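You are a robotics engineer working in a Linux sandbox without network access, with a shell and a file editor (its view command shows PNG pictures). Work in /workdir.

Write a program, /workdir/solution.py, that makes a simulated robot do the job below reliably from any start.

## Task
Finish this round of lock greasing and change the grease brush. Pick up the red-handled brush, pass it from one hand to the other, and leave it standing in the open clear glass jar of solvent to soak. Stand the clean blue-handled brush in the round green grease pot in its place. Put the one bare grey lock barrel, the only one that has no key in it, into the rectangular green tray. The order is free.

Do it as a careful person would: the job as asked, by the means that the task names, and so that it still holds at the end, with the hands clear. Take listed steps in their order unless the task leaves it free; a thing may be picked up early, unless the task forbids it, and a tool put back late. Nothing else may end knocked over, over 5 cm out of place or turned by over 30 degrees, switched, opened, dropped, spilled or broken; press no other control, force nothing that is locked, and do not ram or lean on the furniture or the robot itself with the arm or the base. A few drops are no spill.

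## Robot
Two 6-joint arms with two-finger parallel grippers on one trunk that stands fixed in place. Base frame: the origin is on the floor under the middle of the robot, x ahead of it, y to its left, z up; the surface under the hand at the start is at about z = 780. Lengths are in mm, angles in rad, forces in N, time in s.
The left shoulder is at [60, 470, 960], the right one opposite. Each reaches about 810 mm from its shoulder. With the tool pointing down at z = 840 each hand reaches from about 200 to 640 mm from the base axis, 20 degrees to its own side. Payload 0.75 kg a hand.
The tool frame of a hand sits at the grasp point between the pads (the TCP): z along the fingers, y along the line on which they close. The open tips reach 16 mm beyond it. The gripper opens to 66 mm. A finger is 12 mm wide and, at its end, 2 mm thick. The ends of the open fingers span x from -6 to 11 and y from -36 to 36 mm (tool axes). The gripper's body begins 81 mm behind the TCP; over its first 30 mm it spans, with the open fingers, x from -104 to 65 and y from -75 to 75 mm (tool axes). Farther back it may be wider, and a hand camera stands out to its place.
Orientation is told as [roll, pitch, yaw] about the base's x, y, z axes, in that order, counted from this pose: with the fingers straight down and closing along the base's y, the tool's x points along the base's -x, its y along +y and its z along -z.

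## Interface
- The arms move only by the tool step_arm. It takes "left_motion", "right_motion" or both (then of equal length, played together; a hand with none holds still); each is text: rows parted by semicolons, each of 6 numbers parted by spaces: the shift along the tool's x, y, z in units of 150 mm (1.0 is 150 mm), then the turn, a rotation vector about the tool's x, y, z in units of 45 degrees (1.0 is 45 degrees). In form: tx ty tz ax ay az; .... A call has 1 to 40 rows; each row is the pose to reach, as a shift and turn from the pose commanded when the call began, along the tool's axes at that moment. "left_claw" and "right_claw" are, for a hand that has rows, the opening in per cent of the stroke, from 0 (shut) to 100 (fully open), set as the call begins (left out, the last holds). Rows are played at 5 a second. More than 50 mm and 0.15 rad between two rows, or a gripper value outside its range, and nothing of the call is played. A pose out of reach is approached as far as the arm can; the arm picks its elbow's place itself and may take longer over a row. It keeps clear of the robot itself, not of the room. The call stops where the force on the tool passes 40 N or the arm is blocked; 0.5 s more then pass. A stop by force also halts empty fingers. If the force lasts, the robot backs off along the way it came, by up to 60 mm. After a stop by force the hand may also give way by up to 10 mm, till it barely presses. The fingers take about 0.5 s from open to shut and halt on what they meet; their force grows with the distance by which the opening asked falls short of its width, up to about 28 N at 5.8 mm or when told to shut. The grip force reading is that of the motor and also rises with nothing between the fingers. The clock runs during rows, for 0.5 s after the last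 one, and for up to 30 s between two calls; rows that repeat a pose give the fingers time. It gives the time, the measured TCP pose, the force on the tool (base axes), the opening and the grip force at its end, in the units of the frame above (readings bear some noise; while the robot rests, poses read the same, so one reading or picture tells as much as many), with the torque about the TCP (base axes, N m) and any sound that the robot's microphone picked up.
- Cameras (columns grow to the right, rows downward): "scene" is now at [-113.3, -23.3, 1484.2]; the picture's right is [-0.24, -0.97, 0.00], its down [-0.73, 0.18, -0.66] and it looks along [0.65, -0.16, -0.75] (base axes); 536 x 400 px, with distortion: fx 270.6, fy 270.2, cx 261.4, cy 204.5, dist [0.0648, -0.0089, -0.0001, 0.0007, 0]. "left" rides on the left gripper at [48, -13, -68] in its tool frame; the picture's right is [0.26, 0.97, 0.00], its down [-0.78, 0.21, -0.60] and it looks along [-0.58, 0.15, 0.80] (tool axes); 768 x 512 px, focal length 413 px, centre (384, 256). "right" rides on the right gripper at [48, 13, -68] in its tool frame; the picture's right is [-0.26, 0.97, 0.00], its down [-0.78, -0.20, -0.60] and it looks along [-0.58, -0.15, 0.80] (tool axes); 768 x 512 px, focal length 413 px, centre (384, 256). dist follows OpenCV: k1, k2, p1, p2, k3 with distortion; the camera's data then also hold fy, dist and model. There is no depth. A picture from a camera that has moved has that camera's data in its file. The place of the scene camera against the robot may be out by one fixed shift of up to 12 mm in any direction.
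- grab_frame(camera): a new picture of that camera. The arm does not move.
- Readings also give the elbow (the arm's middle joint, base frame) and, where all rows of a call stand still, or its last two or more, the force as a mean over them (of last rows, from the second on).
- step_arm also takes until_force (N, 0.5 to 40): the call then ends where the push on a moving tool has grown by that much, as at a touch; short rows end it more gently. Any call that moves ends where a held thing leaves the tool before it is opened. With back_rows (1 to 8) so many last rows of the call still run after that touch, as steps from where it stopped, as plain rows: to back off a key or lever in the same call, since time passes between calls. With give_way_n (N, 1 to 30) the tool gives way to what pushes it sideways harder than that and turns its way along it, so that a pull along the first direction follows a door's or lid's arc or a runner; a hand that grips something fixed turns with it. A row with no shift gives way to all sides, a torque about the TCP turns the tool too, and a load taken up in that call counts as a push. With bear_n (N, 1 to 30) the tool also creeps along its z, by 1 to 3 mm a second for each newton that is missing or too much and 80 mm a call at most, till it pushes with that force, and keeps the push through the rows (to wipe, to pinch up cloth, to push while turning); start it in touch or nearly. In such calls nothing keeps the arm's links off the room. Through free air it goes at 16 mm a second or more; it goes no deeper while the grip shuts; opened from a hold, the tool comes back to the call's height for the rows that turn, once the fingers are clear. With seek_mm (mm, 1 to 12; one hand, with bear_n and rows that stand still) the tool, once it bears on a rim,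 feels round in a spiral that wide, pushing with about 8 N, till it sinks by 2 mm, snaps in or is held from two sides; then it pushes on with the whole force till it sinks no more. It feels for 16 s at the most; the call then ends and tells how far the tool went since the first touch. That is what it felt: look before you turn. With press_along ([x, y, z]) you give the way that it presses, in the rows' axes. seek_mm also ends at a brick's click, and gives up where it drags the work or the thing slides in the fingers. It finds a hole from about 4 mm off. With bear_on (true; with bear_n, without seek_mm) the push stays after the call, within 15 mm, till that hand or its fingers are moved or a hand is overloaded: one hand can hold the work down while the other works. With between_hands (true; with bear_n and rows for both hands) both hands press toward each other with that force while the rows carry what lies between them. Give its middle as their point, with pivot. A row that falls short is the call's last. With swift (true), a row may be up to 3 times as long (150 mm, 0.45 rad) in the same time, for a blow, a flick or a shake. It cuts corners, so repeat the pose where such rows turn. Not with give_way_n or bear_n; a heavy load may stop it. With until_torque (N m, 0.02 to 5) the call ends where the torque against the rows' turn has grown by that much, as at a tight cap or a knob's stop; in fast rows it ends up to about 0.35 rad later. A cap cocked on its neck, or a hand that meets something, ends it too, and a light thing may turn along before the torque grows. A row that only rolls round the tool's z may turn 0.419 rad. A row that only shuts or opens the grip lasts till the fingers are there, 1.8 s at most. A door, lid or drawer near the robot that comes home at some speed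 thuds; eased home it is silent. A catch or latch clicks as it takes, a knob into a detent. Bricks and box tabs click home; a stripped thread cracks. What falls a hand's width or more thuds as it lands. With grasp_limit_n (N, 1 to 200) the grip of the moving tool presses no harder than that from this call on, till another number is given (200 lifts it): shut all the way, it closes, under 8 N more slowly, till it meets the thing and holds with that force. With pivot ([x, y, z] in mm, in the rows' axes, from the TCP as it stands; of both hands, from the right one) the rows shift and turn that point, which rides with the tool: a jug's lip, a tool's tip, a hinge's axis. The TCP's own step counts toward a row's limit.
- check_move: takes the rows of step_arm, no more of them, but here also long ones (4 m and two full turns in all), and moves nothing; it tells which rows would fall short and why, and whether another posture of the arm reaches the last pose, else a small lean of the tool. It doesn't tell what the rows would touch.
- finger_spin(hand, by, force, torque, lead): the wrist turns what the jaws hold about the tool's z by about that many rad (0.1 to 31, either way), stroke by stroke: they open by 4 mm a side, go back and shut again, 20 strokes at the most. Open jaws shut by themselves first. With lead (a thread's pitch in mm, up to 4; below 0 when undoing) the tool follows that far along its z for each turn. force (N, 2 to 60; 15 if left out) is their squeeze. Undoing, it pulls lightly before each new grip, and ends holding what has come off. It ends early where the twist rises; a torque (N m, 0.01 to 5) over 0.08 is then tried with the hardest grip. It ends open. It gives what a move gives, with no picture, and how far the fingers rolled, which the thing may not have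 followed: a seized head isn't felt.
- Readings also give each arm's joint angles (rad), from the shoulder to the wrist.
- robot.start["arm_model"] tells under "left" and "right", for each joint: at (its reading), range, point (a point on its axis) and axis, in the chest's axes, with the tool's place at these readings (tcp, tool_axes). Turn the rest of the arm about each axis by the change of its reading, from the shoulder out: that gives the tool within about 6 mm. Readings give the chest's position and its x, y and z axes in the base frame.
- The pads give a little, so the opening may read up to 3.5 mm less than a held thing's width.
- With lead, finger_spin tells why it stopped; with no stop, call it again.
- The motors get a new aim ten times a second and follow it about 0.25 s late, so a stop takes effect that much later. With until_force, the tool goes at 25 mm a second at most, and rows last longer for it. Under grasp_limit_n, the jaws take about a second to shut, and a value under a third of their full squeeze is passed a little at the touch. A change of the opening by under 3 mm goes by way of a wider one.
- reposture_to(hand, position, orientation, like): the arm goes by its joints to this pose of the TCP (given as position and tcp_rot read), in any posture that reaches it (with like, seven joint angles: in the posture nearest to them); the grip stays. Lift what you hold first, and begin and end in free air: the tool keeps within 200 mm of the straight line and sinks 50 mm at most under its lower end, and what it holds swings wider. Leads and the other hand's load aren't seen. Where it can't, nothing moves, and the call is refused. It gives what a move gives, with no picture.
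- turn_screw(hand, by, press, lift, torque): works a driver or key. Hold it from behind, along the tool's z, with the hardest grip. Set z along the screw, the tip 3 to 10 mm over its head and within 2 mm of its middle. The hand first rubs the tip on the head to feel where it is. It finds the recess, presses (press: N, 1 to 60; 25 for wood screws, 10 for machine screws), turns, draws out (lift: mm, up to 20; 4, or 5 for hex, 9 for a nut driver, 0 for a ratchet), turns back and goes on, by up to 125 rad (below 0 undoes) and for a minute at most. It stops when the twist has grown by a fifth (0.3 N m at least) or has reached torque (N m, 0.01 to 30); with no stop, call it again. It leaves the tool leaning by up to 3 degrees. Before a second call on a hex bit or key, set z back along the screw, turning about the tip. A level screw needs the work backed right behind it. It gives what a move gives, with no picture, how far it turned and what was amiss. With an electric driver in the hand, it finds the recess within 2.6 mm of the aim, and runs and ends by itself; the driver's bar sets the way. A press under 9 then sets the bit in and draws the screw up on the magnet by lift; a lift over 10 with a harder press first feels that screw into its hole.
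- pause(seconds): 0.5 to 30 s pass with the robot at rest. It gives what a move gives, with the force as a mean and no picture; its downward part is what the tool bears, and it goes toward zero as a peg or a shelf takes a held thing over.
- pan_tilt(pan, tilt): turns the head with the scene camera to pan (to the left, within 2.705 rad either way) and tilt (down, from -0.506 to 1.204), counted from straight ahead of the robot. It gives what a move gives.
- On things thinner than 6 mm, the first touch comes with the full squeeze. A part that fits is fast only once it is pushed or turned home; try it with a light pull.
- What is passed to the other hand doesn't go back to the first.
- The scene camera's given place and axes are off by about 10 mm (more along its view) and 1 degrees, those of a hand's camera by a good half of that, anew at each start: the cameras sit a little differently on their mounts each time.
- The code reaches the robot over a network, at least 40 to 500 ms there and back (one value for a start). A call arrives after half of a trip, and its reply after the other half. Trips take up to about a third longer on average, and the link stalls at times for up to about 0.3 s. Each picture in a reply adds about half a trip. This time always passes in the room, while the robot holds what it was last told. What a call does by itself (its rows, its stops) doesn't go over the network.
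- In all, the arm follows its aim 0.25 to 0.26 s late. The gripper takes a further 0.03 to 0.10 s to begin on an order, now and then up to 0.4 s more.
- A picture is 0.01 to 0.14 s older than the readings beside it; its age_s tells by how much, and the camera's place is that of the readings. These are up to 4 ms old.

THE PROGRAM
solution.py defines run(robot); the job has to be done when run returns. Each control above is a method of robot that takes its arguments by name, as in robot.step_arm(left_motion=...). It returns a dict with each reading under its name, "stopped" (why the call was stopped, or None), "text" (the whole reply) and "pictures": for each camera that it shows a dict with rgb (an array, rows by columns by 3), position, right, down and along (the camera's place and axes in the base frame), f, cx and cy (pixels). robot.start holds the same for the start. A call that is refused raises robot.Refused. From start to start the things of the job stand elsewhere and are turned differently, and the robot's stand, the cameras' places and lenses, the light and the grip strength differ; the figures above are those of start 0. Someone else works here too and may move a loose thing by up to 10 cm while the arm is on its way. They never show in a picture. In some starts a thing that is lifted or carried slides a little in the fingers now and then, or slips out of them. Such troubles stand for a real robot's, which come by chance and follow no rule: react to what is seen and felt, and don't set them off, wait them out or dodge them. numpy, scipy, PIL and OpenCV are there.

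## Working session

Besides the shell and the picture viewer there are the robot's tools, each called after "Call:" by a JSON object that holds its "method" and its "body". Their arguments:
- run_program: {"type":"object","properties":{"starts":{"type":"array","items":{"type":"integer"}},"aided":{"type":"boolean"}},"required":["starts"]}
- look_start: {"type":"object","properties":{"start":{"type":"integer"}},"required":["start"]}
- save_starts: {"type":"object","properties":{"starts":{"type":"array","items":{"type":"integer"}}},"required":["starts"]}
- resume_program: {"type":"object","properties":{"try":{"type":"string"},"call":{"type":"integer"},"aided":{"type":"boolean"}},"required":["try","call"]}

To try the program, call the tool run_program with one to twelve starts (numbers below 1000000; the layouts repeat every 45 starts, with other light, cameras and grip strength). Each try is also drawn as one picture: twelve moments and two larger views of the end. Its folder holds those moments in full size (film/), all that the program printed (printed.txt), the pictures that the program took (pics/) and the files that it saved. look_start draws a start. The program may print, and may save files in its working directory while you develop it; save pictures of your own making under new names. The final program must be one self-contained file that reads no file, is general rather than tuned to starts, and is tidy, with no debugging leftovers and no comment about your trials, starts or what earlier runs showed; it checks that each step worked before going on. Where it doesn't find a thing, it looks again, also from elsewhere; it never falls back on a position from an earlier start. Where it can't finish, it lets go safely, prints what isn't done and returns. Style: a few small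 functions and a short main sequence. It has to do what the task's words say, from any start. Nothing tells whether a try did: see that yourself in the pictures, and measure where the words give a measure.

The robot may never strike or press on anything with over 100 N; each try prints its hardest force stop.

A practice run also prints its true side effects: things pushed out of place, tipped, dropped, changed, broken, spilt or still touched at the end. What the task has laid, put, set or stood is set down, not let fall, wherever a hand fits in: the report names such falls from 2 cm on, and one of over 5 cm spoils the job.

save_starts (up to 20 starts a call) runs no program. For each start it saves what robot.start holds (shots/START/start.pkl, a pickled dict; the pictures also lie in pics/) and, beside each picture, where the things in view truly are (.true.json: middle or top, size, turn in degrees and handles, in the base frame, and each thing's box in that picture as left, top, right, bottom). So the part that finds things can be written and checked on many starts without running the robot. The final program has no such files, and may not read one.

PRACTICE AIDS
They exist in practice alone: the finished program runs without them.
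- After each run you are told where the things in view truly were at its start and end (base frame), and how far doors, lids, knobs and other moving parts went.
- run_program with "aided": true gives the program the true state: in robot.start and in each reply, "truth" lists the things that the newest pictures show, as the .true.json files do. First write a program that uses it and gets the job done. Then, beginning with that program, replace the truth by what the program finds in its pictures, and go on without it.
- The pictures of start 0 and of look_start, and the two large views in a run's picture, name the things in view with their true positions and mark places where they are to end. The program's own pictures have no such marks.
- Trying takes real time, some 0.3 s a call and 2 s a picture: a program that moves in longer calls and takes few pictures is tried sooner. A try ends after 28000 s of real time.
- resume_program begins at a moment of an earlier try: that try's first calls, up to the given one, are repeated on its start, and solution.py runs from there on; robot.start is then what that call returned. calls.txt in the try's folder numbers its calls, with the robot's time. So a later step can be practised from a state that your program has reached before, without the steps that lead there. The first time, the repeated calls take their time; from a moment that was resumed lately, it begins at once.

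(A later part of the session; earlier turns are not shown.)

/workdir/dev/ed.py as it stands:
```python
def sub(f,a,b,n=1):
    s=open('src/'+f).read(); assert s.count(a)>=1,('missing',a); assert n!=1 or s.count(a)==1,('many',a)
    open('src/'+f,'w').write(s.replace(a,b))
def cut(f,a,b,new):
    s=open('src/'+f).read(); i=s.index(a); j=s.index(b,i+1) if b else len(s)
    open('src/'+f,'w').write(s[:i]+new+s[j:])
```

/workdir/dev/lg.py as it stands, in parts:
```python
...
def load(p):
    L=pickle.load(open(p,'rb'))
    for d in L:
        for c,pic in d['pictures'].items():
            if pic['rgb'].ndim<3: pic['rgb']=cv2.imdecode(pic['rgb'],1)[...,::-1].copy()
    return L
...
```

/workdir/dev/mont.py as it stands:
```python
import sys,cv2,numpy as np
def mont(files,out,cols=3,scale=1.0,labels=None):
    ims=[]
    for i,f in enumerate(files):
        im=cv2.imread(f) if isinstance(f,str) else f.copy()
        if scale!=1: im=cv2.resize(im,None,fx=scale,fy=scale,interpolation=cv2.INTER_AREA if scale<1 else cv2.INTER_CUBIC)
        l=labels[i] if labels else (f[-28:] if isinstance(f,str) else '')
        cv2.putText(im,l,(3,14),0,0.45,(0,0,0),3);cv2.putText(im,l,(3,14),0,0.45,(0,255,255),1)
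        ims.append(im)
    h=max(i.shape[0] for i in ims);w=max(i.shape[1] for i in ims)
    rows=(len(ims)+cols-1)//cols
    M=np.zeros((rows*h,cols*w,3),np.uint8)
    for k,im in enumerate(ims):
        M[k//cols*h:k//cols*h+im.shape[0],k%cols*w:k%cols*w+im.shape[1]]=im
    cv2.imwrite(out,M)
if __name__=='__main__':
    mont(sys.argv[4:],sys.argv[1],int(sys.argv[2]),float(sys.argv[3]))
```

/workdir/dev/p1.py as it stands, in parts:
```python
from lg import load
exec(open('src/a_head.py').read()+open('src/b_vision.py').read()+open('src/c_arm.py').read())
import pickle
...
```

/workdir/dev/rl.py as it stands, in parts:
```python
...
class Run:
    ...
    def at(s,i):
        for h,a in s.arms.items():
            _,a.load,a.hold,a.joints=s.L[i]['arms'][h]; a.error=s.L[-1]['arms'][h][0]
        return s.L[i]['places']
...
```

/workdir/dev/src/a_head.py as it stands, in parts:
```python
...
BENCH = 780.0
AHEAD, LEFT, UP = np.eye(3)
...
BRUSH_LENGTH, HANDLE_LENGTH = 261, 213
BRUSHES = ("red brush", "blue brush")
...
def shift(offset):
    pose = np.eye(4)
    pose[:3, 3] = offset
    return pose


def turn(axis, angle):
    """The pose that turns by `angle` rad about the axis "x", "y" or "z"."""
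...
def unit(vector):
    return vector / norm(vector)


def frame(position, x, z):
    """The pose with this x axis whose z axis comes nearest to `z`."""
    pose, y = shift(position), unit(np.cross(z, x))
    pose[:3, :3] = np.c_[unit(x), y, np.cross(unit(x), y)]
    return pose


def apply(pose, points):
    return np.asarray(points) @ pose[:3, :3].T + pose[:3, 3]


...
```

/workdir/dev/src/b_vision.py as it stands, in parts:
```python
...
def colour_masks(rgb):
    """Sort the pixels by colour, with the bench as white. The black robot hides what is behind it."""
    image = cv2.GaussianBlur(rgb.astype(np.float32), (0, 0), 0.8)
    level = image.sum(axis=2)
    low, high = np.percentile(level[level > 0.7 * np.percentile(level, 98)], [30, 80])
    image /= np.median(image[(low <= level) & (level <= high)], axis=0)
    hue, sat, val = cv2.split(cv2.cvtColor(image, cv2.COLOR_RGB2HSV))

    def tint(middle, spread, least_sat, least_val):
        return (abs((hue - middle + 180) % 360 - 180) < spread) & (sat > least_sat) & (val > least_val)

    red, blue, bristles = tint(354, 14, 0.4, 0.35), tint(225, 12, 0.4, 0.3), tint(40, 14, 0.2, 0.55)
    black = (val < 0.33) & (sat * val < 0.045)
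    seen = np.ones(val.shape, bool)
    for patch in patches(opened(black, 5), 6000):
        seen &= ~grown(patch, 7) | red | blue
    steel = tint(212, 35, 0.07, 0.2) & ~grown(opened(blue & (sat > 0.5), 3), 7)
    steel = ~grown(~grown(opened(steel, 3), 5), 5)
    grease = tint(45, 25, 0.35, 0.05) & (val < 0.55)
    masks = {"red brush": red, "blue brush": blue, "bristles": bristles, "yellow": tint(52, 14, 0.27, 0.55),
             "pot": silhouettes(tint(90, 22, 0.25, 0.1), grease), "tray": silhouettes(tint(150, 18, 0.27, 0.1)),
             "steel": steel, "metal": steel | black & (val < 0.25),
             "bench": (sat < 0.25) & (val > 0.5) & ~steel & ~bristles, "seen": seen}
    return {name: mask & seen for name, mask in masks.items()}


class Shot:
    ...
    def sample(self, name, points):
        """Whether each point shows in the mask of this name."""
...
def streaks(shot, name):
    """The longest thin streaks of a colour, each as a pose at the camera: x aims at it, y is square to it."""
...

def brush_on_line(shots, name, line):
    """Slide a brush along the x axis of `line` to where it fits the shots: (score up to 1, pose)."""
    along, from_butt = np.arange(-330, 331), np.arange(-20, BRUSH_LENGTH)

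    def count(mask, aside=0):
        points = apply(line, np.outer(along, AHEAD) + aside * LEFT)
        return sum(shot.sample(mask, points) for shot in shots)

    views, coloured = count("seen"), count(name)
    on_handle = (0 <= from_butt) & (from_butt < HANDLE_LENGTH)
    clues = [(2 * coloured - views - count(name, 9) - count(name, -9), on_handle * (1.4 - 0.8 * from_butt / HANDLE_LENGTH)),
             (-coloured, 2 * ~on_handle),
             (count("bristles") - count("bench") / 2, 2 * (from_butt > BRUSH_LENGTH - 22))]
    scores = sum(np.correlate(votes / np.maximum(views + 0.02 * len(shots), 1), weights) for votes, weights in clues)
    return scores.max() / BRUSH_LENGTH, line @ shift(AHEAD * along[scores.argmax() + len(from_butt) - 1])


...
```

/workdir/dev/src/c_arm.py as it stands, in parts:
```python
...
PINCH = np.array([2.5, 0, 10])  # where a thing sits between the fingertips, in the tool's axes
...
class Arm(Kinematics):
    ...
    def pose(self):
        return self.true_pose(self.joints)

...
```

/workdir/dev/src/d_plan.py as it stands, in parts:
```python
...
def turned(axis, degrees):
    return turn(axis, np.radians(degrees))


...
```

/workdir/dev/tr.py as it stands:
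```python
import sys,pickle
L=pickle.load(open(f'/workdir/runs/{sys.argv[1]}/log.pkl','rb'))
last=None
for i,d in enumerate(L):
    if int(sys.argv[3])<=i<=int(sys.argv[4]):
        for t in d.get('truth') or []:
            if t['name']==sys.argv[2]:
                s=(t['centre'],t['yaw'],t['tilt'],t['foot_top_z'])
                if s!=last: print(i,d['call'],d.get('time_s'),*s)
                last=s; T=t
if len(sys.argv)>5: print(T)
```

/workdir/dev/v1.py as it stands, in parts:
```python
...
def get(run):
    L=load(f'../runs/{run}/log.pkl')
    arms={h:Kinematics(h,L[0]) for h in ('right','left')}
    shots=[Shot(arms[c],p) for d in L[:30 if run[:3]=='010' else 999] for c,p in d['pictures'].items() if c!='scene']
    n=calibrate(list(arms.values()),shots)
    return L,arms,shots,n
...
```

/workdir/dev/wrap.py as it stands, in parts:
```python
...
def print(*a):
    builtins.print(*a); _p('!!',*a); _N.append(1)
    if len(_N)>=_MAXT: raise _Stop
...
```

Call:
{"method": "run_program", "body": {"starts": [0,3,5,7,23,38], "aided": true}}

```text
start 0: the program ran to its end; ended at 332 s after 131 calls; force stops 0; side effects: brush is still touched; picture: runs/016_start0/film.png
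truly, at the start (base frame, mm): grease brush middle [341.0, -83.0, 784.0], turned 117.0 degrees; wash jar middle [495.0, 148.0, 821.0], turned 1.0 degrees; clean brush middle [432.0, -348.0, 784.0], turned 88.0 degrees; grease pot middle [550.0, -228.0, 814.0], turned 119.0 degrees; lock barrel middle [566.0, -136.0, 786.0], turned 112.0 degrees; parts tray middle [579.0, -3.0, 797.0], turned 161.0 degrees; sample key middle [610.0, 240.0, 855.0], turned 90.0 degrees; test lock middle [610.0, 246.0, 832.0], turned to 0.0 degrees (shut 0.0, open 90.0)
truly, at the end (base frame, mm): grease brush middle [556.0, 161.0, 1024.0], turned -169.0 degrees; wash jar middle [495.0, 148.0, 821.0], turned 1.0 degrees; clean brush middle [432.0, -348.0, 784.0], turned 88.0 degrees; grease pot middle [550.0, -228.0, 814.0], turned 119.0 degrees; lock barrel middle [575.0, 19.0, 790.0], turned 92.0 degrees; parts tray middle [579.0, -2.0, 797.0], turned 161.0 degrees; sample key middle [610.0, 240.0, 855.0], turned 90.0 degrees; test lock middle [610.0, 246.0, 832.0], turned to 0.0 degrees (shut 0.0, open 90.0); spare key middle [733.0, 216.0, 794.0], turned to -0.0 degrees (shut -30.0, open 150.0); key middle [728.0, 205.0, 791.0], turned -66.0 degrees; torn-seal barrel middle [736.0, 183.0, 786.0], turned -67.0 degrees; key pair middle [789.0, 173.0, 796.0], turned -39.0 degrees; lock set middle [792.0, 134.0, 803.0], turned 141.0 degrees; parts tray middle [615.0, 375.0, 797.0], turned 178.0 degrees; lock set middle [783.0, 126.0, 795.0], turned -51.0 degrees; key pair middle [779.0, 88.0, 788.0], turned -102.0 degrees
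truly, parts that move: test lock turns from 0 (shut) to 90 (open) degrees: 0 at the start, 0 to 0 on the way, 0 at the end; grease pump slides from 0 (shut) to 22 (open) mm: -0 at the start, -0 to -0 on the way, -0 at the end; zero key slides from 0 (shut) to 6 (open) mm: -0 at the start, -0 to -0 on the way, -0 at the end; spare key turns from -30 (shut) to 150 (open) degrees: -0 at the start, -0 to -0 on the way, -0 at the end; count key slides from 0 (shut) to 6 (open) mm: -0 at the start, -0 to -0 on the way, -0 at the end
Looking again: the red brush is not seen where it was.
Looking again: the red brush is not seen where it was.

start 3: the program ran to its end; ended at 366 s after 159 calls; force stops 0; side effects: spare brush is still touched; picture: runs/016_start3/film.png
truly, at the start (base frame, mm): grease brush middle [273.0, -101.0, 784.0], turned -91.0 degrees; wash jar middle [435.0, 165.0, 821.0], turned -12.0 degrees; clean brush middle [436.0, -198.0, 784.0], turned 90.0 degrees; grease pot middle [521.0, -344.0, 814.0], turned -150.0 degrees; lock barrel middle [566.0, -136.0, 786.0], turned 112.0 degrees; parts tray middle [592.0, 0.0, 797.0], turned 12.0 degrees; sample key middle [610.0, 240.0, 855.0], turned 90.0 degrees; test lock middle [610.0, 246.0, 832.0], turned to 0.0 degrees (shut 0.0, open 90.0)
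truly, at the end (base frame, mm): grease brush middle [478.0, 165.0, 891.0], turned 180.0 degrees; wash jar middle [435.0, 165.0, 821.0], turned -12.0 degrees; clean brush middle [609.0, -361.0, 987.0], turned 171.0 degrees; grease pot middle [521.0, -344.0, 814.0], turned -150.0 degrees; lock barrel middle [604.0, -3.0, 790.0], turned 175.0 degrees; parts tray middle [594.0, -5.0, 797.0], turned 12.0 degrees; key pair middle [744.0, -347.0, 809.0], turned 79.0 degrees; lock set middle [750.0, -401.0, 812.0], turned -51.0 degrees; lock set middle [695.0, -286.0, 789.0], turned 150.0 degrees; zero key middle [554.0, -514.0, 830.0], slid to -0.0 (shut 0.0, open 6.0); lock set middle [737.0, -386.0, 794.0], turned -80.0 degrees; key pair middle [774.0, -343.0, 803.0], turned 29.0 degrees; lock set middle [754.0, -328.0, 799.0], turned 4.0 degrees; lock set middle [753.0, -436.0, 804.0], turned -3.0 degrees; count key middle [554.0, -543.0, 830.0], slid to -0.0 (shut 0.0, open 6.0); lock set middle [647.0, -502.0, 786.0], turned -95.0 degrees
truly, parts that move: test lock turns from 0 (shut) to 90 (open) degrees: 0 at the start, 0 to 0 on the way, 0 at the end; grease pump slides from 0 (shut) to 22 (open) mm: -0 at the start, -0 to -0 on the way, -0 at the end; spare key turns from -30 (shut) to 150 (open) degrees: -0 at the start, -0 to -0 on the way, -0 at the end; zero key slides from 0 (shut) to 6 (open) mm: -0 at the start, -0 to -0 on the way, -0 at the end; count key slides from 0 (shut) to 6 (open) mm: -0 at the start, -0 to -0 on the way, -0 at the end
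Looking again: the blue brush is not seen where it was.
Looking again: the blue brush is not seen where it was.

start 5: the program ran to its end; ended at 399 s after 176 calls; force stops 0; side effects: none; picture: runs/016_start5/film.png
truly, at the start (base frame, mm): grease brush middle [371.0, -48.0, 784.0], turned 108.0 degrees; wash jar middle [488.0, 270.0, 821.0], turned -111.0 degrees; clean brush middle [418.0, 131.0, 784.0], turned -2.0 degrees; grease pot middle [512.0, 20.0, 814.0], turned 93.0 degrees; lock barrel middle [616.0, 114.0, 786.0], turned 112.0 degrees; parts tray middle [673.0, 285.0, 797.0], turned 140.0 degrees; sample key middle [660.0, 490.0, 855.0], turned 90.0 degrees; test lock middle [660.0, 496.0, 832.0], turned to 0.0 degrees (shut 0.0, open 90.0)
truly, at the end (base frame, mm): grease brush middle [529.0, 283.0, 891.0], turned -161.0 degrees; wash jar middle [488.0, 270.0, 821.0], turned -111.0 degrees; clean brush middle [573.0, 16.0, 870.0], turned 174.0 degrees; grease pot middle [511.0, 20.0, 814.0], turned 94.0 degrees; lock barrel middle [663.0, 307.0, 790.0], turned 17.0 degrees; parts tray middle [674.0, 284.0, 797.0], turned 140.0 degrees; desk lamp middle [465.0, -551.0, 1008.0], turned 145.0 degrees; desk lamp switch middle [385.0, -583.0, 802.0], slid to -0.0 (shut 0.0, open 2.0)
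truly, parts that move: test lock turns from 0 (shut) to 90 (open) degrees: 0 at the start, 0 to 0 on the way, 0 at the end; desk lamp switch slides from 0 (shut) to 2 (open) mm: -0 at the start, -0 to -0 on the way, -0 at the end; zero key slides from 0 (shut) to 6 (open) mm: -0 at the start, -0 to -0 on the way, -0 at the end; count key slides from 0 (shut) to 6 (open) mm: -0 at the start, -0 to -0 on the way, -0 at the end; spare key turns from -30 (shut) to 150 (open) degrees: -0 at the start, -0 to -0 on the way, -0 at the end
Looking again: the blue brush is not seen where it was.

start 7: the program ran to its end; ended at 352 s after 155 calls; force stops 0; side effects: brush is still touched; picture: runs/016_start7/film.png
truly, at the start (base frame, mm): grease brush middle [292.0, -76.0, 784.0], turned 76.0 degrees; wash jar middle [470.0, 312.0, 821.0], turned 28.0 degrees; clean brush middle [408.0, -159.0, 784.0], turned 88.0 degrees; grease pot middle [545.0, -209.0, 814.0], turned 89.0 degrees; lock barrel middle [566.0, -36.0, 786.0], turned 112.0 degrees; parts tray middle [652.0, 89.0, 797.0], turned 99.0 degrees; sample key middle [610.0, 340.0, 855.0], turned 90.0 degrees; test lock middle [610.0, 346.0, 832.0], turned to 0.0 degrees (shut 0.0, open 90.0)
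truly, at the end (base frame, mm): grease brush middle [527.0, 337.0, 1022.0], turned -159.0 degrees; wash jar middle [470.0, 312.0, 821.0], turned 28.0 degrees; clean brush middle [408.0, -159.0, 784.0], turned 88.0 degrees; grease pot middle [545.0, -209.0, 814.0], turned 89.0 degrees; lock barrel middle [646.0, 118.0, 790.0], turned 101.0 degrees; parts tray middle [649.0, 87.0, 797.0], turned 99.0 degrees; sample key middle [610.0, 340.0, 855.0], turned 90.0 degrees; parts tray middle [615.0, 475.0, 797.0], turned 178.0 degrees; spare key middle [733.0, 316.0, 794.0], turned to -0.0 degrees (shut -30.0, open 150.0); key middle [728.0, 305.0, 791.0], turned -66.0 degrees; torn-seal barrel middle [736.0, 283.0, 786.0], turned -67.0 degrees; grease pump middle [657.0, 650.0, 976.0], slid to -0.0 (shut 0.0, open 22.0); key pair middle [789.0, 273.0, 796.0], turned -39.0 degrees; jar lid middle [760.0, 490.0, 787.0], turned 90.0 degrees; lock set middle [806.0, 314.0, 792.0], turned -80.0 degrees; lock set middle [792.0, 234.0, 803.0], turned 141.0 degrees
truly, parts that move: test lock turns from 0 (shut) to 90 (open) degrees: 0 at the start, 0 to 0 on the way, 0 at the end; spare key turns from -30 (shut) to 150 (open) degrees: -0 at the start, -0 to -0 on the way, -0 at the end; zero key slides from 0 (shut) to 6 (open) mm: -0 at the start, -0 to -0 on the way, -0 at the end; count key slides from 0 (shut) to 6 (open) mm: -0 at the start, -0 to -0 on the way, -0 at the end; grease pump slides from 0 (shut) to 22 (open) mm: -0 at the start, -0 to -0 on the way, -0 at the end
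Looking again: the red brush is not seen where it was.
Looking again: the red brush is not seen where it was.

start 23: the program ran to its end; ended at 397 s after 166 calls; force stops 0; side effects: spare brush is still touched; picture: runs/016_start23/film.png
truly, at the start (base frame, mm): grease brush middle [353.0, -134.0, 784.0], turned 118.0 degrees; wash jar middle [648.0, 92.0, 821.0], turned 89.0 degrees; clean brush middle [471.0, -162.0, 784.0], turned 97.0 degrees; grease pot middle [518.0, -362.0, 814.0], turned 94.0 degrees; lock barrel middle [566.0, -186.0, 786.0], turned 112.0 degrees; parts tray middle [639.0, -77.0, 797.0], turned 19.0 degrees; count key middle [554.0, -593.0, 830.0], slid to -0.0 (shut 0.0, open 6.0); lock set middle [695.0, -336.0, 789.0], turned 150.0 degrees; key pair middle [744.0, -398.0, 809.0], turned 79.0 degrees; lock set middle [647.0, -552.0, 786.0], turned -95.0 degrees; sample key middle [610.0, 190.0, 855.0], turned 90.0 degrees; lock set middle [750.0, -451.0, 812.0], turned -51.0 degrees; lock set middle [737.0, -436.0, 794.0], turned -80.0 degrees; lock set middle [754.0, -378.0, 799.0], turned 4.0 degrees; test lock middle [610.0, 196.0, 832.0], turned to 0.0 degrees (shut 0.0, open 90.0); key pair middle [774.0, -394.0, 803.0], turned 29.0 degrees
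truly, at the end (base frame, mm): grease brush middle [676.0, 124.0, 892.0], turned -132.0 degrees; wash jar middle [648.0, 92.0, 821.0], turned 89.0 degrees; clean brush middle [608.0, -381.0, 985.0], turned 171.0 degrees; grease pot middle [518.0, -362.0, 814.0], turned 94.0 degrees; lock barrel middle [570.0, -86.0, 790.0], turned 42.0 degrees; parts tray middle [564.0, -90.0, 797.0], turned 19.0 degrees; lock set middle [695.0, -336.0, 789.0], turned 150.0 degrees; key pair middle [744.0, -398.0, 809.0], turned 79.0 degrees; lock set middle [754.0, -378.0, 799.0], turned 4.0 degrees; lock set middle [750.0, -451.0, 812.0], turned -51.0 degrees; lock set middle [737.0, -436.0, 794.0], turned -80.0 degrees; key pair middle [774.0, -394.0, 803.0], turned 29.0 degrees; zero key middle [554.0, -564.0, 830.0], slid to -0.0 (shut 0.0, open 6.0); lock set middle [763.0, -382.0, 788.0], turned 97.0 degrees; lock set middle [753.0, -487.0, 804.0], turned -3.0 degrees; key pair middle [757.0, -454.0, 786.0], turned -71.0 degrees
truly, parts that move: count key slides from 0 (shut) to 6 (open) mm: -0 at the start, -0 to -0 on the way, -0 at the end; test lock turns from 0 (shut) to 90 (open) degrees: 0 at the start, 0 to 0 on the way, 0 at the end; grease pump slides from 0 (shut) to 22 (open) mm: -0 at the start, -0 to -0 on the way, -0 at the end; spare key turns from -30 (shut) to 150 (open) degrees: -0 at the start, -0 to -0 on the way, -0 at the end; zero key slides from 0 (shut) to 6 (open) mm: -0 at the start, -0 to -0 on the way, -0 at the end
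Looking again: the blue brush is not seen where it was.
Looking again: the blue brush is not seen where it was.

start 38: the program ran to its end; ended at 326 s after 145 calls; force stops 0; side effects: none; picture: runs/016_start38/film.png
truly, at the start (base frame, mm): grease brush middle [378.0, 52.0, 784.0], turned 81.0 degrees; wash jar middle [556.0, 334.0, 821.0], turned 113.0 degrees; clean brush middle [432.0, 119.0, 784.0], turned -86.0 degrees; grease pot middle [545.0, -58.0, 814.0], turned 59.0 degrees; lock barrel middle [566.0, 64.0, 786.0], turned 112.0 degrees; parts tray middle [658.0, 153.0, 797.0], turned -85.0 degrees; zero key middle [554.0, -314.0, 830.0], slid to -0.0 (shut 0.0, open 6.0); count key middle [554.0, -343.0, 830.0], slid to -0.0 (shut 0.0, open 6.0)
truly, at the end (base frame, mm): grease brush middle [594.0, 355.0, 890.0], turned -150.0 degrees; wash jar middle [556.0, 334.0, 821.0], turned 113.0 degrees; clean brush middle [592.0, -17.0, 871.0], turned -141.0 degrees; grease pot middle [545.0, -58.0, 814.0], turned 59.0 degrees; lock barrel middle [669.0, 116.0, 790.0], turned 149.0 degrees; parts tray middle [651.0, 91.0, 797.0], turned -85.0 degrees; desk lamp middle [415.0, -601.0, 1008.0], turned 145.0 degrees; desk lamp switch middle [335.0, -633.0, 802.0], slid to -0.0 (shut 0.0, open 2.0); count key middle [554.0, -343.0, 830.0], slid to -0.0 (shut 0.0, open 6.0); zero key middle [554.0, -314.0, 830.0], slid to -0.0 (shut 0.0, open 6.0); sample key middle [610.0, 440.0, 855.0], turned 90.0 degrees
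truly, parts that move: zero key slides from 0 (shut) to 6 (open) mm: -0 at the start, -0 to -0 on the way, -0 at the end; count key slides from 0 (shut) to 6 (open) mm: -0 at the start, -0 to -0 on the way, -0 at the end; test lock turns from 0 (shut) to 90 (open) degrees: 0 at the start, 0 to 0 on the way, 0 at the end; spare key turns from -30 (shut) to 150 (open) degrees: -0 at the start, -0 to -0 on the way, -0 at the end; desk lamp switch slides from 0 (shut) to 2 (open) mm: -0 at the start, -0 to -0 on the way, -0 at the end
```

```bash
cd /workdir; for s in 0 3 5 7 23; do echo START $s; grep -B7 -m1 '!!' runs/016_start$s/out.txt | grep -v o66| cut -c1-200; done; for s in 23 38; do grep "find tray\|== " runs/016_start$s/out.txt | cut -c1-150 | head -8; done
```

```text
START 0
94 l t227.2 n7  [ 569.   168.2 1060.9] low265.3 lag [-0.8  4.3  5.8] 1.1 F [-2.  2.  3.] w 2.0    ([556.0, 161.0, 1028.0], -169.0, 106, [913.0, 1144.0])
  choose right viewpoints -44.7 [ 444.4 -126.4 1093.4] x[-0.  -8.7 -5. ] z[ 0.   5.  -8.7] 66 0.0s
96 PIC right
  find jar 1 0.91 (array([491., 151., 780.]), 0, 0) true ([495.0, 148.0, 821.0], 1.0, 0, [780.0, 863.0]) 0.0s
  find red brush 1 0.19 (array([ 554.6,  164.9, 1024.4]), -168, 61) true ([556.0, 161.0, 1027.0], -169.0, 106, [911.0, 1142.0]) 0.0s
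  hold [164.    0.    4.7] x[10.  0. -0.] z[ 0.  0. 10.]
!! Looking again: the red brush is not seen where it was.
START 3
  choose left viewpoints -0.6 [ 356.6    3.2 1142.1] x[-2.2  8.4 -5. ] z[ 1.3 -4.8 -8.7] 66 0.1s
123 PIC left
  find pot 1 0.94 (array([ 520., -354.,  780.]), 0, 0) true ([521.0, -344.0, 814.0], -150.0, 0, [780.0, 848.0]) 0.0s
  find blue brush 1 0.3 (array([ 588.9, -411.9,  967.4]), 141, 44) true ([591.0, -402.0, 972.0], 141.0, 45, [877.0, 1067.0]) 0.0s
  hold [157.9   0.   12.4] x[10. -0.  0.] z[-0.  0. 10.]
!! Looking again: the blue brush is not seen where it was.
START 5
138 l t309.8 n1  [593.1  39.6 906.8] low113.9 lag [ -0.6   1.5 -25.3] 2.3 F [ 3. -2. -8.] w 5.2    ([577.0, 23.0, 883.0], 179.0, 64, [787.0, 980.0])
139 l t311.2 n2 o11 [593.1  39.4 907.4] low112.7 lag [ -0.6   1.4 -24.7] 2.3 F [10. -4. -7.] w 11.3    
141 l t314.6 n5  [559.7 114.3 913.9] low102.1 lag [  0.1  -2.9 -17.6] 1.6 F [18. -9. -7.] w 65.7    
142 PIC right
143 PIC left
  find blue brush 2 0.45 (array([280.2, 338.5, 868.6]), -94, 43) true ([573.0, 16.0, 870.0], 174.0, 56, [781.0, 959.0]) 0.0s
!! Looking again: the blue brush is not seen where it was.
START 7
118 l t256.2 n12  [ 554.9  336.1 1056.2] low260.7 lag [-1.2 -0.2  2.9] 1.0 F [-3.  3.  3.] w 2.9    ([529.0, 333.0, 1022.0], -158.0, 112, [907.0, 1138.0])
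  choose right viewpoints -25.9 [ 340.5    4.9 1118.1] x[-2.2 -8.4 -5. ] z[ 1.3  4.8 -8.7] 66 0.0s
120 PIC right
  find jar 1 0.91 (array([481., 307., 780.]), 0, 0) true ([470.0, 312.0, 821.0], 28.0, 0, [780.0, 863.0]) 0.0s
  find red brush 1 0 None true ([529.0, 334.0, 1021.0], -158.0, 112, [906.0, 1137.0]) 0.0s
  hold [162.2  -0.    4.4] x[10.  0.  0.] z[-0.  0. 10.]
!! Looking again: the red brush is not seen where it was.
START 23
128 r t291.8 n14  [ 600.2 -427.2 1001.2] low203.8 lag [  1.5   3.7 -14.8] 1.7 F [22.  8.  1.] w 5.7    ([590.0, -421.0, 973.0], 141.0, 44, [879.0, 1066.0])
  choose left viewpoints 2.2 [ 334.5   41.7 1166.3] x[-2.2  8.4 -5. ] z[ 1.3 -4.8 -8.7] 66 0.1s
130 PIC left
  find pot 1 0.82 (array([ 519., -365.,  780.]), 0, 0) true ([518.0, -362.0, 814.0], 94.0, 0, [780.0, 848.0]) 0.0s
  find blue brush 1 0.01 (array([ 534.7, -373.6,  916.9]), 141, 41) true ([590.0, -422.0, 973.0], 141.0, 44, [880.0, 1067.0]) 0.0s
  hold [158.6  -0.   11.1] x[10. -0. -0.] z[ 0.  0. 10.]
!! Looking again: the blue brush is not seen where it was.
  find tray 12 0.95 (array([638., -76., 780.]), 20, 0) true ([639.0, -77.0, 797.0], 19.0, 0, [780.0, 815.0]) 0.9s
== pick_up right barrel
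== put_in_tray right
  find tray 1 0.94 (array([568., -88., 780.]), 20, 0) true ([568.0, -87.0, 797.0], 19.0, 0, [780.0, 815.0]) 0.3s
  find tray 1 0.96 (array([568., -88., 780.]), 20, 0) true ([568.0, -87.0, 797.0], 19.0, 0, [780.0, 815.0]) 0.3s
  find tray 1 0.96 (array([566., -88., 780.]), 20, 0) true ([564.0, -90.0, 797.0], 19.0, 0, [780.0, 815.0]) 0.3s
== pick_up right red brush 110
== hand_over right
  find tray 12 0.91 (array([658., 152., 780.]), 95, 0) true ([658.0, 153.0, 797.0], -85.0, 0, [780.0, 815.0]) 1.0s
== pick_up left barrel
== put_in_tray left
  find tray 1 0.89 (array([654.,  92., 780.]), 90, 0) true ([651.0, 91.0, 797.0], -86.0, 0, [780.0, 815.0]) 0.3s
  find tray 1 0.82 (array([656.,  98., 780.]), 90, 0) true ([651.0, 91.0, 797.0], -86.0, 0, [780.0, 815.0]) 0.3s
  find tray 1 0.9 (array([650.,  88., 780.]), 90, 0) true ([651.0, 91.0, 797.0], -85.0, 0, [780.0, 815.0]) 0.2s
== pick_up right red brush 110
== hand_over right
```

```bash
cd /workdir/dev; python3 rl.py 4m 0.5 016_start0 96 016_start3 123 016_start5 142 143 016_start7 120 016_start23 130; python3 tr.py 016_start23 'parts tray' 30 60 | grep -v "^.* \[615"; grep -n "^4[0-9] \|^3[4-9] " ../runs/016_start23/out.txt | cut -c1-90;  python3 tr.py 016_start38 'parts tray' 30 60| grep -v "^.* \[615"; grep -n "^4[0-9] \|^3[4-9] " ../runs/016_start38/out.txt | cut -c1-90
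```

```text
30 grab_frame None [639.0, -77.0, 797.0] 19.0 0 [780.0, 815.0]
37 step_arm 99.1 [587.0, -84.0, 797.0] 19.0 0 [780.0, 815.0]
38 step_arm 100.4 [568.0, -87.0, 797.0] 19.0 0 [780.0, 815.0]
56 step_arm 134.9 [569.0, -86.0, 797.0] 19.0 0 [780.0, 815.0]
58 step_arm 137.4 [566.0, -88.0, 797.0] 19.0 0 [780.0, 815.0]
59 step_arm 139.1 [564.0, -90.0, 797.0] 19.0 0 [780.0, 815.0]
45:34 r t95.1 n5 o66 [ 549.6 -171.3  893.8] low95.2 lag [-1.  -2.9  3.1] 0.6 F [-22. -14. 
46:35 PIC right
49:36 r t97.4 n2 o66 [ 552.8 -168.6  893.3] low94.5 lag [ 0.7 -1.5  2.6] 0.2 F [-26. -16. 
50:37 r t99.1 n4 o36 [ 568.3 -186.4  842.7] low45.1 lag [2.2 2.2 6.7] 0.4 F [5. 4. 5.] w 3
51:38 r t100.4 n2  [ 567.8 -186.8  821.6] low23.9 lag [1.8 1.9 7.6] 0.6 F [4. 3. 5.] w 36.
52:39 r t102.2 n5  [ 566.8 -187.6  801.1] low3.5 lag [2.6 2.9 7.7] 0.8 F [4. 3. 6.] w 36.1
53:40 r t103.4 n2  [ 566.5 -188.2  797. ] low-0.6 lag [ 3.1  3.3 11.8] 0.8 F [10.  6. 11.]
54:41 r t104.4 n1  [ 566.4 -188.2  797. ] low-0.6 lag [3.  3.3 7.7] 0.8 F [4. 3. 8.] w 36.
55:42 r t106.0 n3 o0 [ 565.8 -189.3  796.2] low-0.3 lag [2.4 2.2 6.9] 0.7 F [6. 3. 7.] w 1
56:43 r t107.8 n4  [ 571.1 -186.   822.7] low26.0 lag [ -4.3  -0.9 -22.2] 2.2 F [12.  8. -
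57:44 r t109.2 n3  [ 550.2 -171.2  866.7] low70.4 lag [ -2.  -4. -24.] 2.5 F [-1. -1. -8.]
60:45 r t113.3 n7  [594.6 -79.9 884.4] low87.3 lag [ 0.2 -1.3 -1.6] 0.9 F [0. 0. 1.] w 12.
62:46 l t119.0 n24 o66 [ 481.1  120.3 1014.3] low216.6 lag [-1.9  3.7  1.4] 0.8 F [-21.  1
63:47 l t120.4 n3 o66 [488.1  93.  992.6] low195.2 lag [-1.   2.5  1.9] 0.6 F [-23.  20.  
64:48 PIC left
67:49 r t123.7 n5  [539.9 -85.2 886. ] low89.0 lag [ 0.9 -3.5 -7.4] 1.1 F [-15. -13.  -5.]
30 grab_frame None [658.0, 153.0, 797.0] -85.0 0 [780.0, 815.0]
37 step_arm 95.5 [651.0, 91.0, 797.0] -86.0 0 [780.0, 815.0]
57 step_arm 135.4 [651.0, 91.0, 797.0] -85.0 0 [780.0, 815.0]
45:34 l t91.5 n2 o66 [542.  106.6 878.7] low80.6 lag [-2.3  2.2 -0.1] 0.5 F [-19.  13.   0
46:35 PIC left
49:36 l t94.0 n4 o66 [542.6 108.1 859.8] low61.2 lag [ -1.5  -0.9 -14.8] 1.6 F [ 19. -12. 
50:37 l t95.5 n4 o36 [560.4  62.3 835.5] low37.3 lag [-0.9  0.4 -0.7] 0.4 F [-26.  17.   0
51:38 l t96.6 n2  [562.9  60.5 819.8] low21.6 lag [ 1.5 -1.4  5.7] 0.3 F [ 7. -4.  5.] w 3
52:39 l t98.1 n4  [560.6  61.6 800.7] low2.5 lag [ 0.9 -1.6  5.2] 0.3 F [ 7. -4.  6.] w 36
53:40 l t99.3 n2  [560.9  61.7 798.9] low0.8 lag [ 0.4 -1.7 11. ] 0.4 F [-24.  17.  11.] w
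54:41 l t100.2 n1  [560.9  61.8 799. ] low0.8 lag [ 0.4 -1.6  5.3] 0.5 F [-14.   9.   7.] 
55:42 l t101.7 n3 o0 [561.4  62.1 799. ] low0.9 lag [ 0.9 -1.3  5.3] 0.5 F [ 4. -2.  7.] w
56:43 l t103.3 n4  [564.5  60.9 817.8] low19.6 lag [ -5.6   3.9 -31.1] 3.3 F [-3.  3. -8.]
57:44 l t104.8 n4  [542.2 108.3 854.4] low56.2 lag [ -1.9  -0.7 -20.2] 1.9 F [ 22. -13.  -
60:45 l t108.4 n5  [625.2 215.4 864.4] low65.6 lag [ -7.4   0.2 -17.9] 2.2 F [-9.  4. -3.]
62:46 r t114.0 n24 o66 [488.7 -62.1 965.3] low166.8 lag [-1.  -5.1  2.5] 0.9 F [-16. -16. 
63:47 r t115.2 n2 o66 [491.6 -44.5 952.3] low154.2 lag [-0.1 -3.1  2.4] 0.6 F [-18. -18.  
64:48 PIC right
67:49 l t121.7 n10  [612.  138.8 857.7] low59.7 lag [ -1.3   1.1 -16.8] 1.8 F [ 20. -11.  
```

View /workdir/pics/m1.png

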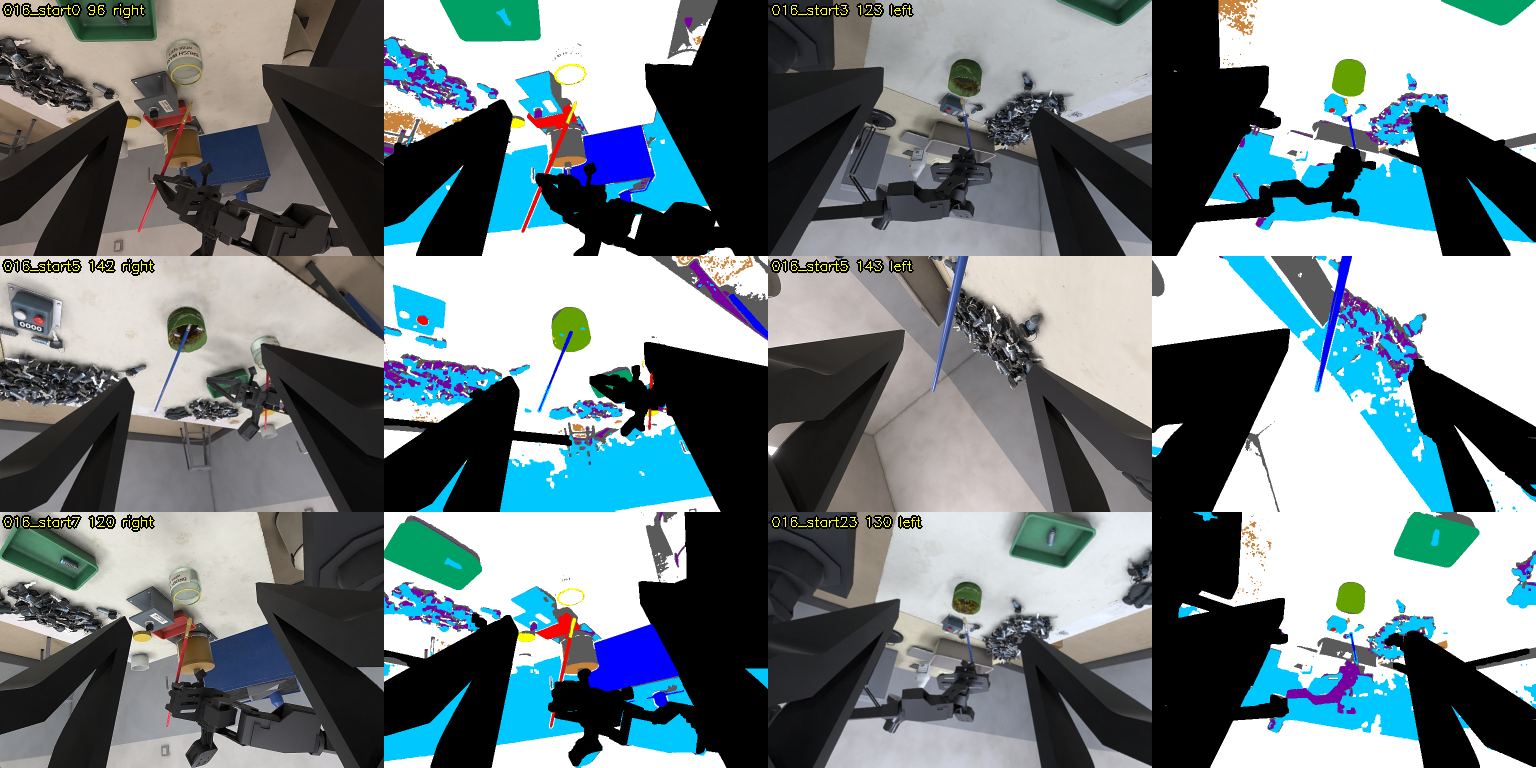

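```bash
cd /workdir/dev; python3 - <<'E'
from ed import *
cut('b_vision.py','def brush_on_line(',None,'''def brush_on_line(shots, name, line, drag=0):
    """Slide a brush along the x axis of `line` to where it fits the shots, less `drag` a mm: (score up to 1, pose)."""
    along, from_butt = np.arange(-330, 331), np.arange(-20, BRUSH_LENGTH)

    def shows(mask, aside=0):
        return np.array([shot.sample(mask, apply(line, np.outer(along, AHEAD)) + aside * across)
                         for shot, across in zip(shots, acrosses)])

    acrosses = [unit(np.cross(line[:3, 0], line[:3, 3] - shot.camera[:3, 3])) for shot in shots]
    seen, coloured = shows("seen"), shows(name)
    thin, missing = coloured & ~shows(name, 9) & ~shows(name, -9), seen & ~coloured & ~shows("black")
    on_handle = (0 <= from_butt) & (from_butt < HANDLE_LENGTH)
    clues = [(1.0 * thin - missing, on_handle * (1.4 - 0.8 * from_butt / HANDLE_LENGTH)), (thin, -2 * ~on_handle),
             (shows("bristles") - shows("bench") / 2, 2 * (from_butt > BRUSH_LENGTH - 22))]
    views = np.maximum(seen.sum(axis=0) + 0.02 * len(shots), 1)
    tips = along[len(from_butt) - 1:]
    scores = sum(np.correlate(votes.sum(axis=0) / views, weights) for votes, weights in clues) / BRUSH_LENGTH
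    scores -= drag * abs(tips)
    return scores.max(), line @ shift(tips[scores.argmax()] * AHEAD)


def find_brush(shots, name, near=None):
    """The best match for a brush, anywhere or pointing roughly as the pose `near` does: (score up to 1, pose).

    Its line is where the planes through two streaks meet, or one of them and the bench.
    """
    sheets = [sheet for shot in shots for sheet in streaks(shot, name)]
    matches = [(0, None)]
    for sheet, other in itertools.combinations(sheets + [frame((BENCH + 4) * UP, AHEAD, LEFT)], 2):
        (eye, ray), normal = sheet[:3, [3, 0]].T, other[:3, 1]
        axis = np.cross(sheet[:3, 1], normal)
        depth = (other[:3, 3] - eye) @ normal / (ray @ normal) if abs(ray @ normal) > 0.2 else 0
        for way in (unit(axis), -unit(axis)) if 60 < depth < 900 else ():
            if way[2] < 0.3 if near is None else way @ near[:3, 0] > 0.5:
                matches.append(brush_on_line(shots, name, frame(eye + depth * ray, way, ray)))
    return max(matches, key=lambda match: match[0])


def find_held_brush(shots, name, pose, pinch):
    """The pose of a brush that may have slid and swung from `pose` between fingertips at the point `pinch`."""
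    to_tip = shift((pose[:3, 3] - pinch) @ pose[:3, 0] * AHEAD)
    poses, weights = [], []
    for offset, swing in itertools.product(range(-10, 11, 2), np.radians(range(-60, 61))):
        line = pose @ inv(to_tip) @ shift(offset * UP) @ turn("y", swing) @ to_tip
        score, found = brush_on_line(shots, name, line, drag=0.003)
        poses.append(found)
        weights.append(np.exp(60 * score - abs(offset) / 4 - 10 * abs(swing)))
    mean = np.average(poses, axis=0, weights=weights)
    return frame(*mean[:3, [3, 0, 2]].T)


''')
sub('b_vision.py','"steel": steel, "metal"','"steel": steel, "black": black, "metal"')
E
cat > v2.py <<'E'
from rl import *
TN={'red brush':'grease brush','blue brush':'clean brush','jar':'wash jar','pot':'grease pot'}
def tru(R,i,n):
    for k in range(i,-1,-1):
        for t in R.L[k].get('truth') or []:
            if t['name']==TN[n]: return t
for nm in sys.argv[1:]:
    R=Run(nm)
    pl=next(d['places'] for d in R.L if d.get('places'))
    off=np.mean([pl[n][:2,3]-tru(R,30,n)['centre'][:2] for n in ('jar','pot')],axis=0)
    for i in R.pics:
        R.at(i); sh=None
        cam=list(R.L[i]['pictures'])[0]
        a=R.arms['left' if cam=='right' else 'right']
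        if a.load in BRUSHES and a.pose[0,3]>330:
            sh=R.shot(i); t=tru(R,i,a.load)
            old=a.pose@a.hold
            def err(P):
                el=np.degrees(np.arcsin(np.clip((t['foot_top_z'][1]-t['foot_top_z'][0]-5*np.hypot(*P[:2,0]))/261,0,1)))
                return f"{apply(P,[-130.5,0,0])-t['centre']-np.r_[off,0]} {(np.degrees(np.arctan2(P[1,0],P[0,0]))-t['yaw']+180)%360-180:.0f} {abs(np.degrees(np.arcsin(-P[2,0])))-el:.0f}"
            t0=time.time()
            res=[find_held_brush([sh],a.load,a.pose@shift(PINCH)@turned('y',p)@shift(-PINCH)@a.hold@shift([s,0,0]),apply(a.pose,PINCH)) for s,p in ((0,0),(15,15),(-15,-15))]
            print(nm,i,a.load[:3],'old',err(old),'| new',*[err(P)+' |' for P in res],f'{(time.time()-t0)/3:.1f}s')
E
python3 v2.py 015_start1 015_start2 016_start{0,3,5,7,23,38}
```

```text
015_start1 142 red old [-2.6  0.6 -1.9] 1 -2 | new [-8.6 -2.4 -0. ] 2 -2 | [-7.6 -2.7  0.1] 2 -2 | [-17.5  -2.5   0.1] 3 -1 | 0.8s
015_start1 156 red old [ 4.2 -0.6  7. ] -1 -4 | new [ 0.4 -0.7  0.5] 0 -3 | [ 0.5 -0.7 -0.7] 0 -3 | [ 0.4 -0.7 -0.2] 0 -3 | 0.8s
015_start1 160 red old [-0.9 -1.   1.6] 1 -4 | new [ 0.1 -1.   1. ] 0 -3 | [ 0.2 -1.   0.3] 0 -3 | [ 0.3 -1.   0.7] 0 -3 | 0.8s
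015_start1 184 blu old [-1.8 -0.6  2.1] 4 -1 | new [ 1.8 -0.6 -0.5] 4 -1 | [ 1.2 -0.6 -1.2] 4 -1 | [ 1.5 -0.6 -1.1] 4 -1 | 0.7s
015_start1 188 blu old [ 0.1 -1.3 -2.1] 6 -1 | new [ 0.3 -1.3 -0.5] 6 -1 | [ 0.1 -1.3 -0.6] 6 -1 | [ 0.3 -1.3 -0.1] 6 -1 | 0.7s
015_start2 107 red old [0.5 0.8 2.1] 1 -1 | new [-0.1  1.4  1.7] 1 -2 | [-0.9  1.2  1.8] 1 -2 | [0.2 1.5 1.7] 1 -1 | 0.7s
015_start2 120 red old [-1.3  0.1  4.3] 4 -1 | new [-0.3  0.1  2.6] 3 -2 | [-0.2  0.1  2.3] 3 -2 | [-0.2  0.1  2.7] 3 -2 | 0.7s
015_start2 124 red old [-0.1  0.5  0.9] 2 -1 | new [-0.   0.5  0.9] 2 -1 | [-0.1  0.5  0.7] 2 -2 | [0.  0.5 0.9] 2 -2 | 0.8s
015_start2 149 blu old [-0.5  0.8  0.4] 1 -1 | new [-1.   0.8 -0.6] 1 -1 | [-1.   0.9 -0.3] 1 -1 | [-1.   0.9 -0.2] 1 -1 | 0.8s
015_start2 153 blu old [-2.5  1.2  0.2] -0 -1 | new [-1.2  1.  -0.3] -0 -1 | [-1.5  1.  -1. ] -0 -1 | [-1.3  1.  -0.7] -0 -1 | 0.8s
016_start0 83 red old [ 1.2 -1.1 -0.2] 0 -2 | new [ 2.5 -1.3 -0.1] 0 -2 | [ 1.8 -1.6  0. ] 0 -1 | [ 2.5 -0.9 -0.4] -0 -2 | 0.8s
016_start0 96 red old [3.4 2.9 2.6] 1 -2 | new [1.1 2.4 0.7] 1 -2 | [1.  2.4 0.4] 1 -2 | [0.8 2.4 0.6] 1 -2 | 0.8s
016_start0 131 red old [ 2.6  3.8 -0. ] 0 -3 | new [1.1 3.5 1. ] 0 -2 | [1.2 3.5 1. ] 0 -2 | [1.3 3.5 1.2] 0 -2 | 0.8s
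016_start3 80 red old [ 1.5  2.  -0.4] -1 -2 | new [ 2.   1.6 -0.2] -1 -2 | [ 1.   1.4 -0.1] -0 -2 | [ 2.   2.  -0.5] -1 -2 | 0.8s
016_start3 93 red old [3.9 1.9 2.6] 0 -2 | new [4.  1.9 0.8] 0 -2 | [4.  1.9 1.1] 0 -2 | [4.  1.9 0.9] 0 -2 | 0.8s
016_start3 98 red old [4.9 1.1 1.8] -0 -2 | new [4.1 1.1 2.8] -0 -2 | [4.  1.1 2.9] -0 -2 | [4.6 1.1 3.8] -0 -2 | 0.8s
016_start3 123 blu old [-4.3 -1.4 -2.7] 0 -3 | new [-2.6 -2.9 -3.8] 0 -1 | [-4.4 -1.4 -5.9] 0 -2 | [-1.7 -3.6 -2.3] 0 0 | 0.8s
016_start3 159 blu old [-2.6 -3.5 -0.6] -2 -4 | new [-0.4 -4.5 -1.6] -0 -1 | [-0.6 -4.5 -1.5] -0 -1 | [-0.1 -4.6 -1.5] -0 -1 | 0.8s
016_start5 84 red old [ 1.5 -2.6  1.5] 0 -2 | new [ 1.8 -0.3  0.3] 0 -2 | [-0.1 -1.3  0.8] 1 -2 | [ 1.6 -0.4  0.3] 0 -2 | 0.8s
016_start5 98 red old [-0.1 -0.6  5.3] 1 -4 | new [-1.2 -1.   2.3] 1 -3 | [-1.5 -1.1  1.2] 1 -3 | [-1.4 -1.1  2.2] 1 -3 | 0.8s
016_start5 103 red old [-2.2 -0.4  1.3] 1 -4 | new [-3.3 -0.8  0.9] 1 -3 | [-3.9 -1.  -0.2] 1 -3 | [-3.4 -0.9  0.7] 1 -3 | 0.8s
016_start5 130 blu old [-1.4 -0.   1. ] 0 -2 | new [-2.1 -0.   0.3] 0 -2 | [-2.6 -0.1 -0.3] 0 -2 | [-2.4 -0.  -0. ] 0 -2 | 0.8s
016_start5 135 blu old [-0.5 -1.5 -0.2] 4 -1 | new [-2.4 -0.3 -1. ] 1 -2 | [-3.  -0.2 -1.5] 1 -2 | [-2.6 -0.2 -1.2] 1 -2 | 0.8s
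016_start7 106 red old [-5.5  2.3 -1.2] -0 -2 | new [-5.5  1.6 -0.9] 0 -2 | [-3.3  1.5 -0.8] -0 -2 | [-20.7   1.5  -0.5] 1 -1 | 0.8s
016_start7 120 red old [4.2 0.8 5.9] -0 -2 | new [ 1.5 -0.3  0.3] -0 -1 | [-0.1 -1.  -2.4] -0 -1 | [ 1.5 -0.4 -0.2] -0 -1 | 0.8s
016_start7 155 red old [3.1 2.2 3.6] -0 -2 | new [ 1.9  1.7 -1.2] -0 -1 | [ 1.3  1.5 -2.4] -0 -1 | [ 2.   1.7 -1.7] -0 -1 | 0.8s
016_start23 85 red old [ 0.3  1.  -1.6] 0 -2 | new [ 1.9  0.2 -1.1] -0 -2 | [ 1.  -0.3 -0.8] -0 -2 | [ 1.8  0.3 -1.2] -1 -2 | 0.8s
016_start23 99 red old [2.2 5.6 2.1] 0 -2 | new [0.  4.8 1. ] 1 -2 | [0.3 4.8 1. ] 1 -2 | [0.2 4.8 0.9] 1 -2 | 0.8s
016_start23 104 red old [0.6 3.7 0.1] 1 -2 | new [-0.6  3.3 -0.4] 0 -2 | [-1.2  2.5 -2.3] 0 -2 | [-1.1  2.8 -1.6] 0 -2 | 0.7s
016_start23 130 blu old [0.9 3.  0.7] -0 -1 | new [-3.7  6.9  0.6] -0 -2 | [-12.4  14.1  -9.6] -0 -3 | [-3.9  7.1  0.9] -0 -1 | 0.7s
016_start23 166 blu old [-2.7  2.8  4.9] -2 -7 | new [-0.3  1.   0.6] 1 -2 | [-0.5  1.1  0.8] 1 -2 | [-0.6  1.1  0.4] 1 -1 | 0.7s
016_start38 85 red old [-3.8  0.5 -0.4] 0 -2 | new [-5.4 -1.1  0.6] 1 -1 | [-4.5 -1.6  0.8] 0 -2 | [-18.1  -4.9   3. ] 1 -1 | 0.7s
016_start38 100 red old [ 4.5  2.6 -3.4] -1 -3 | new [ 2.   1.1 -1.3] -1 -1 | [ 1.   0.6 -3. ] -1 -1 | [ 2.7  1.5 -1.4] -1 -1 | 0.8s
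016_start38 105 red old [ 1.2 -0.6  5.5] -1 -2 | new [-1.4 -2.1  0.8] -1 -2 | [-1.3 -2.1  0.4] -1 -2 | [-1.  -1.9  0.6] -1 -2 | 0.8s
016_start38 130 blu old [1.9 1.2 1.7] 0 -2 | new [-1.4 -1.5 -2.5] 0 -2 | [-1.3 -1.4 -2.3] 0 -2 | [-1.6 -1.6 -2.7] 0 -2 | 0.8s
016_start38 135 blu old [-2.7 -2.9 -2.8] 0 -2 | new [-2.2 -1.6 -0.6] 0 -2 | [-2.  -1.6 -0.6] 0 -2 | [-2.  -1.9 -1.2] 0 -2 | 0.8s
```

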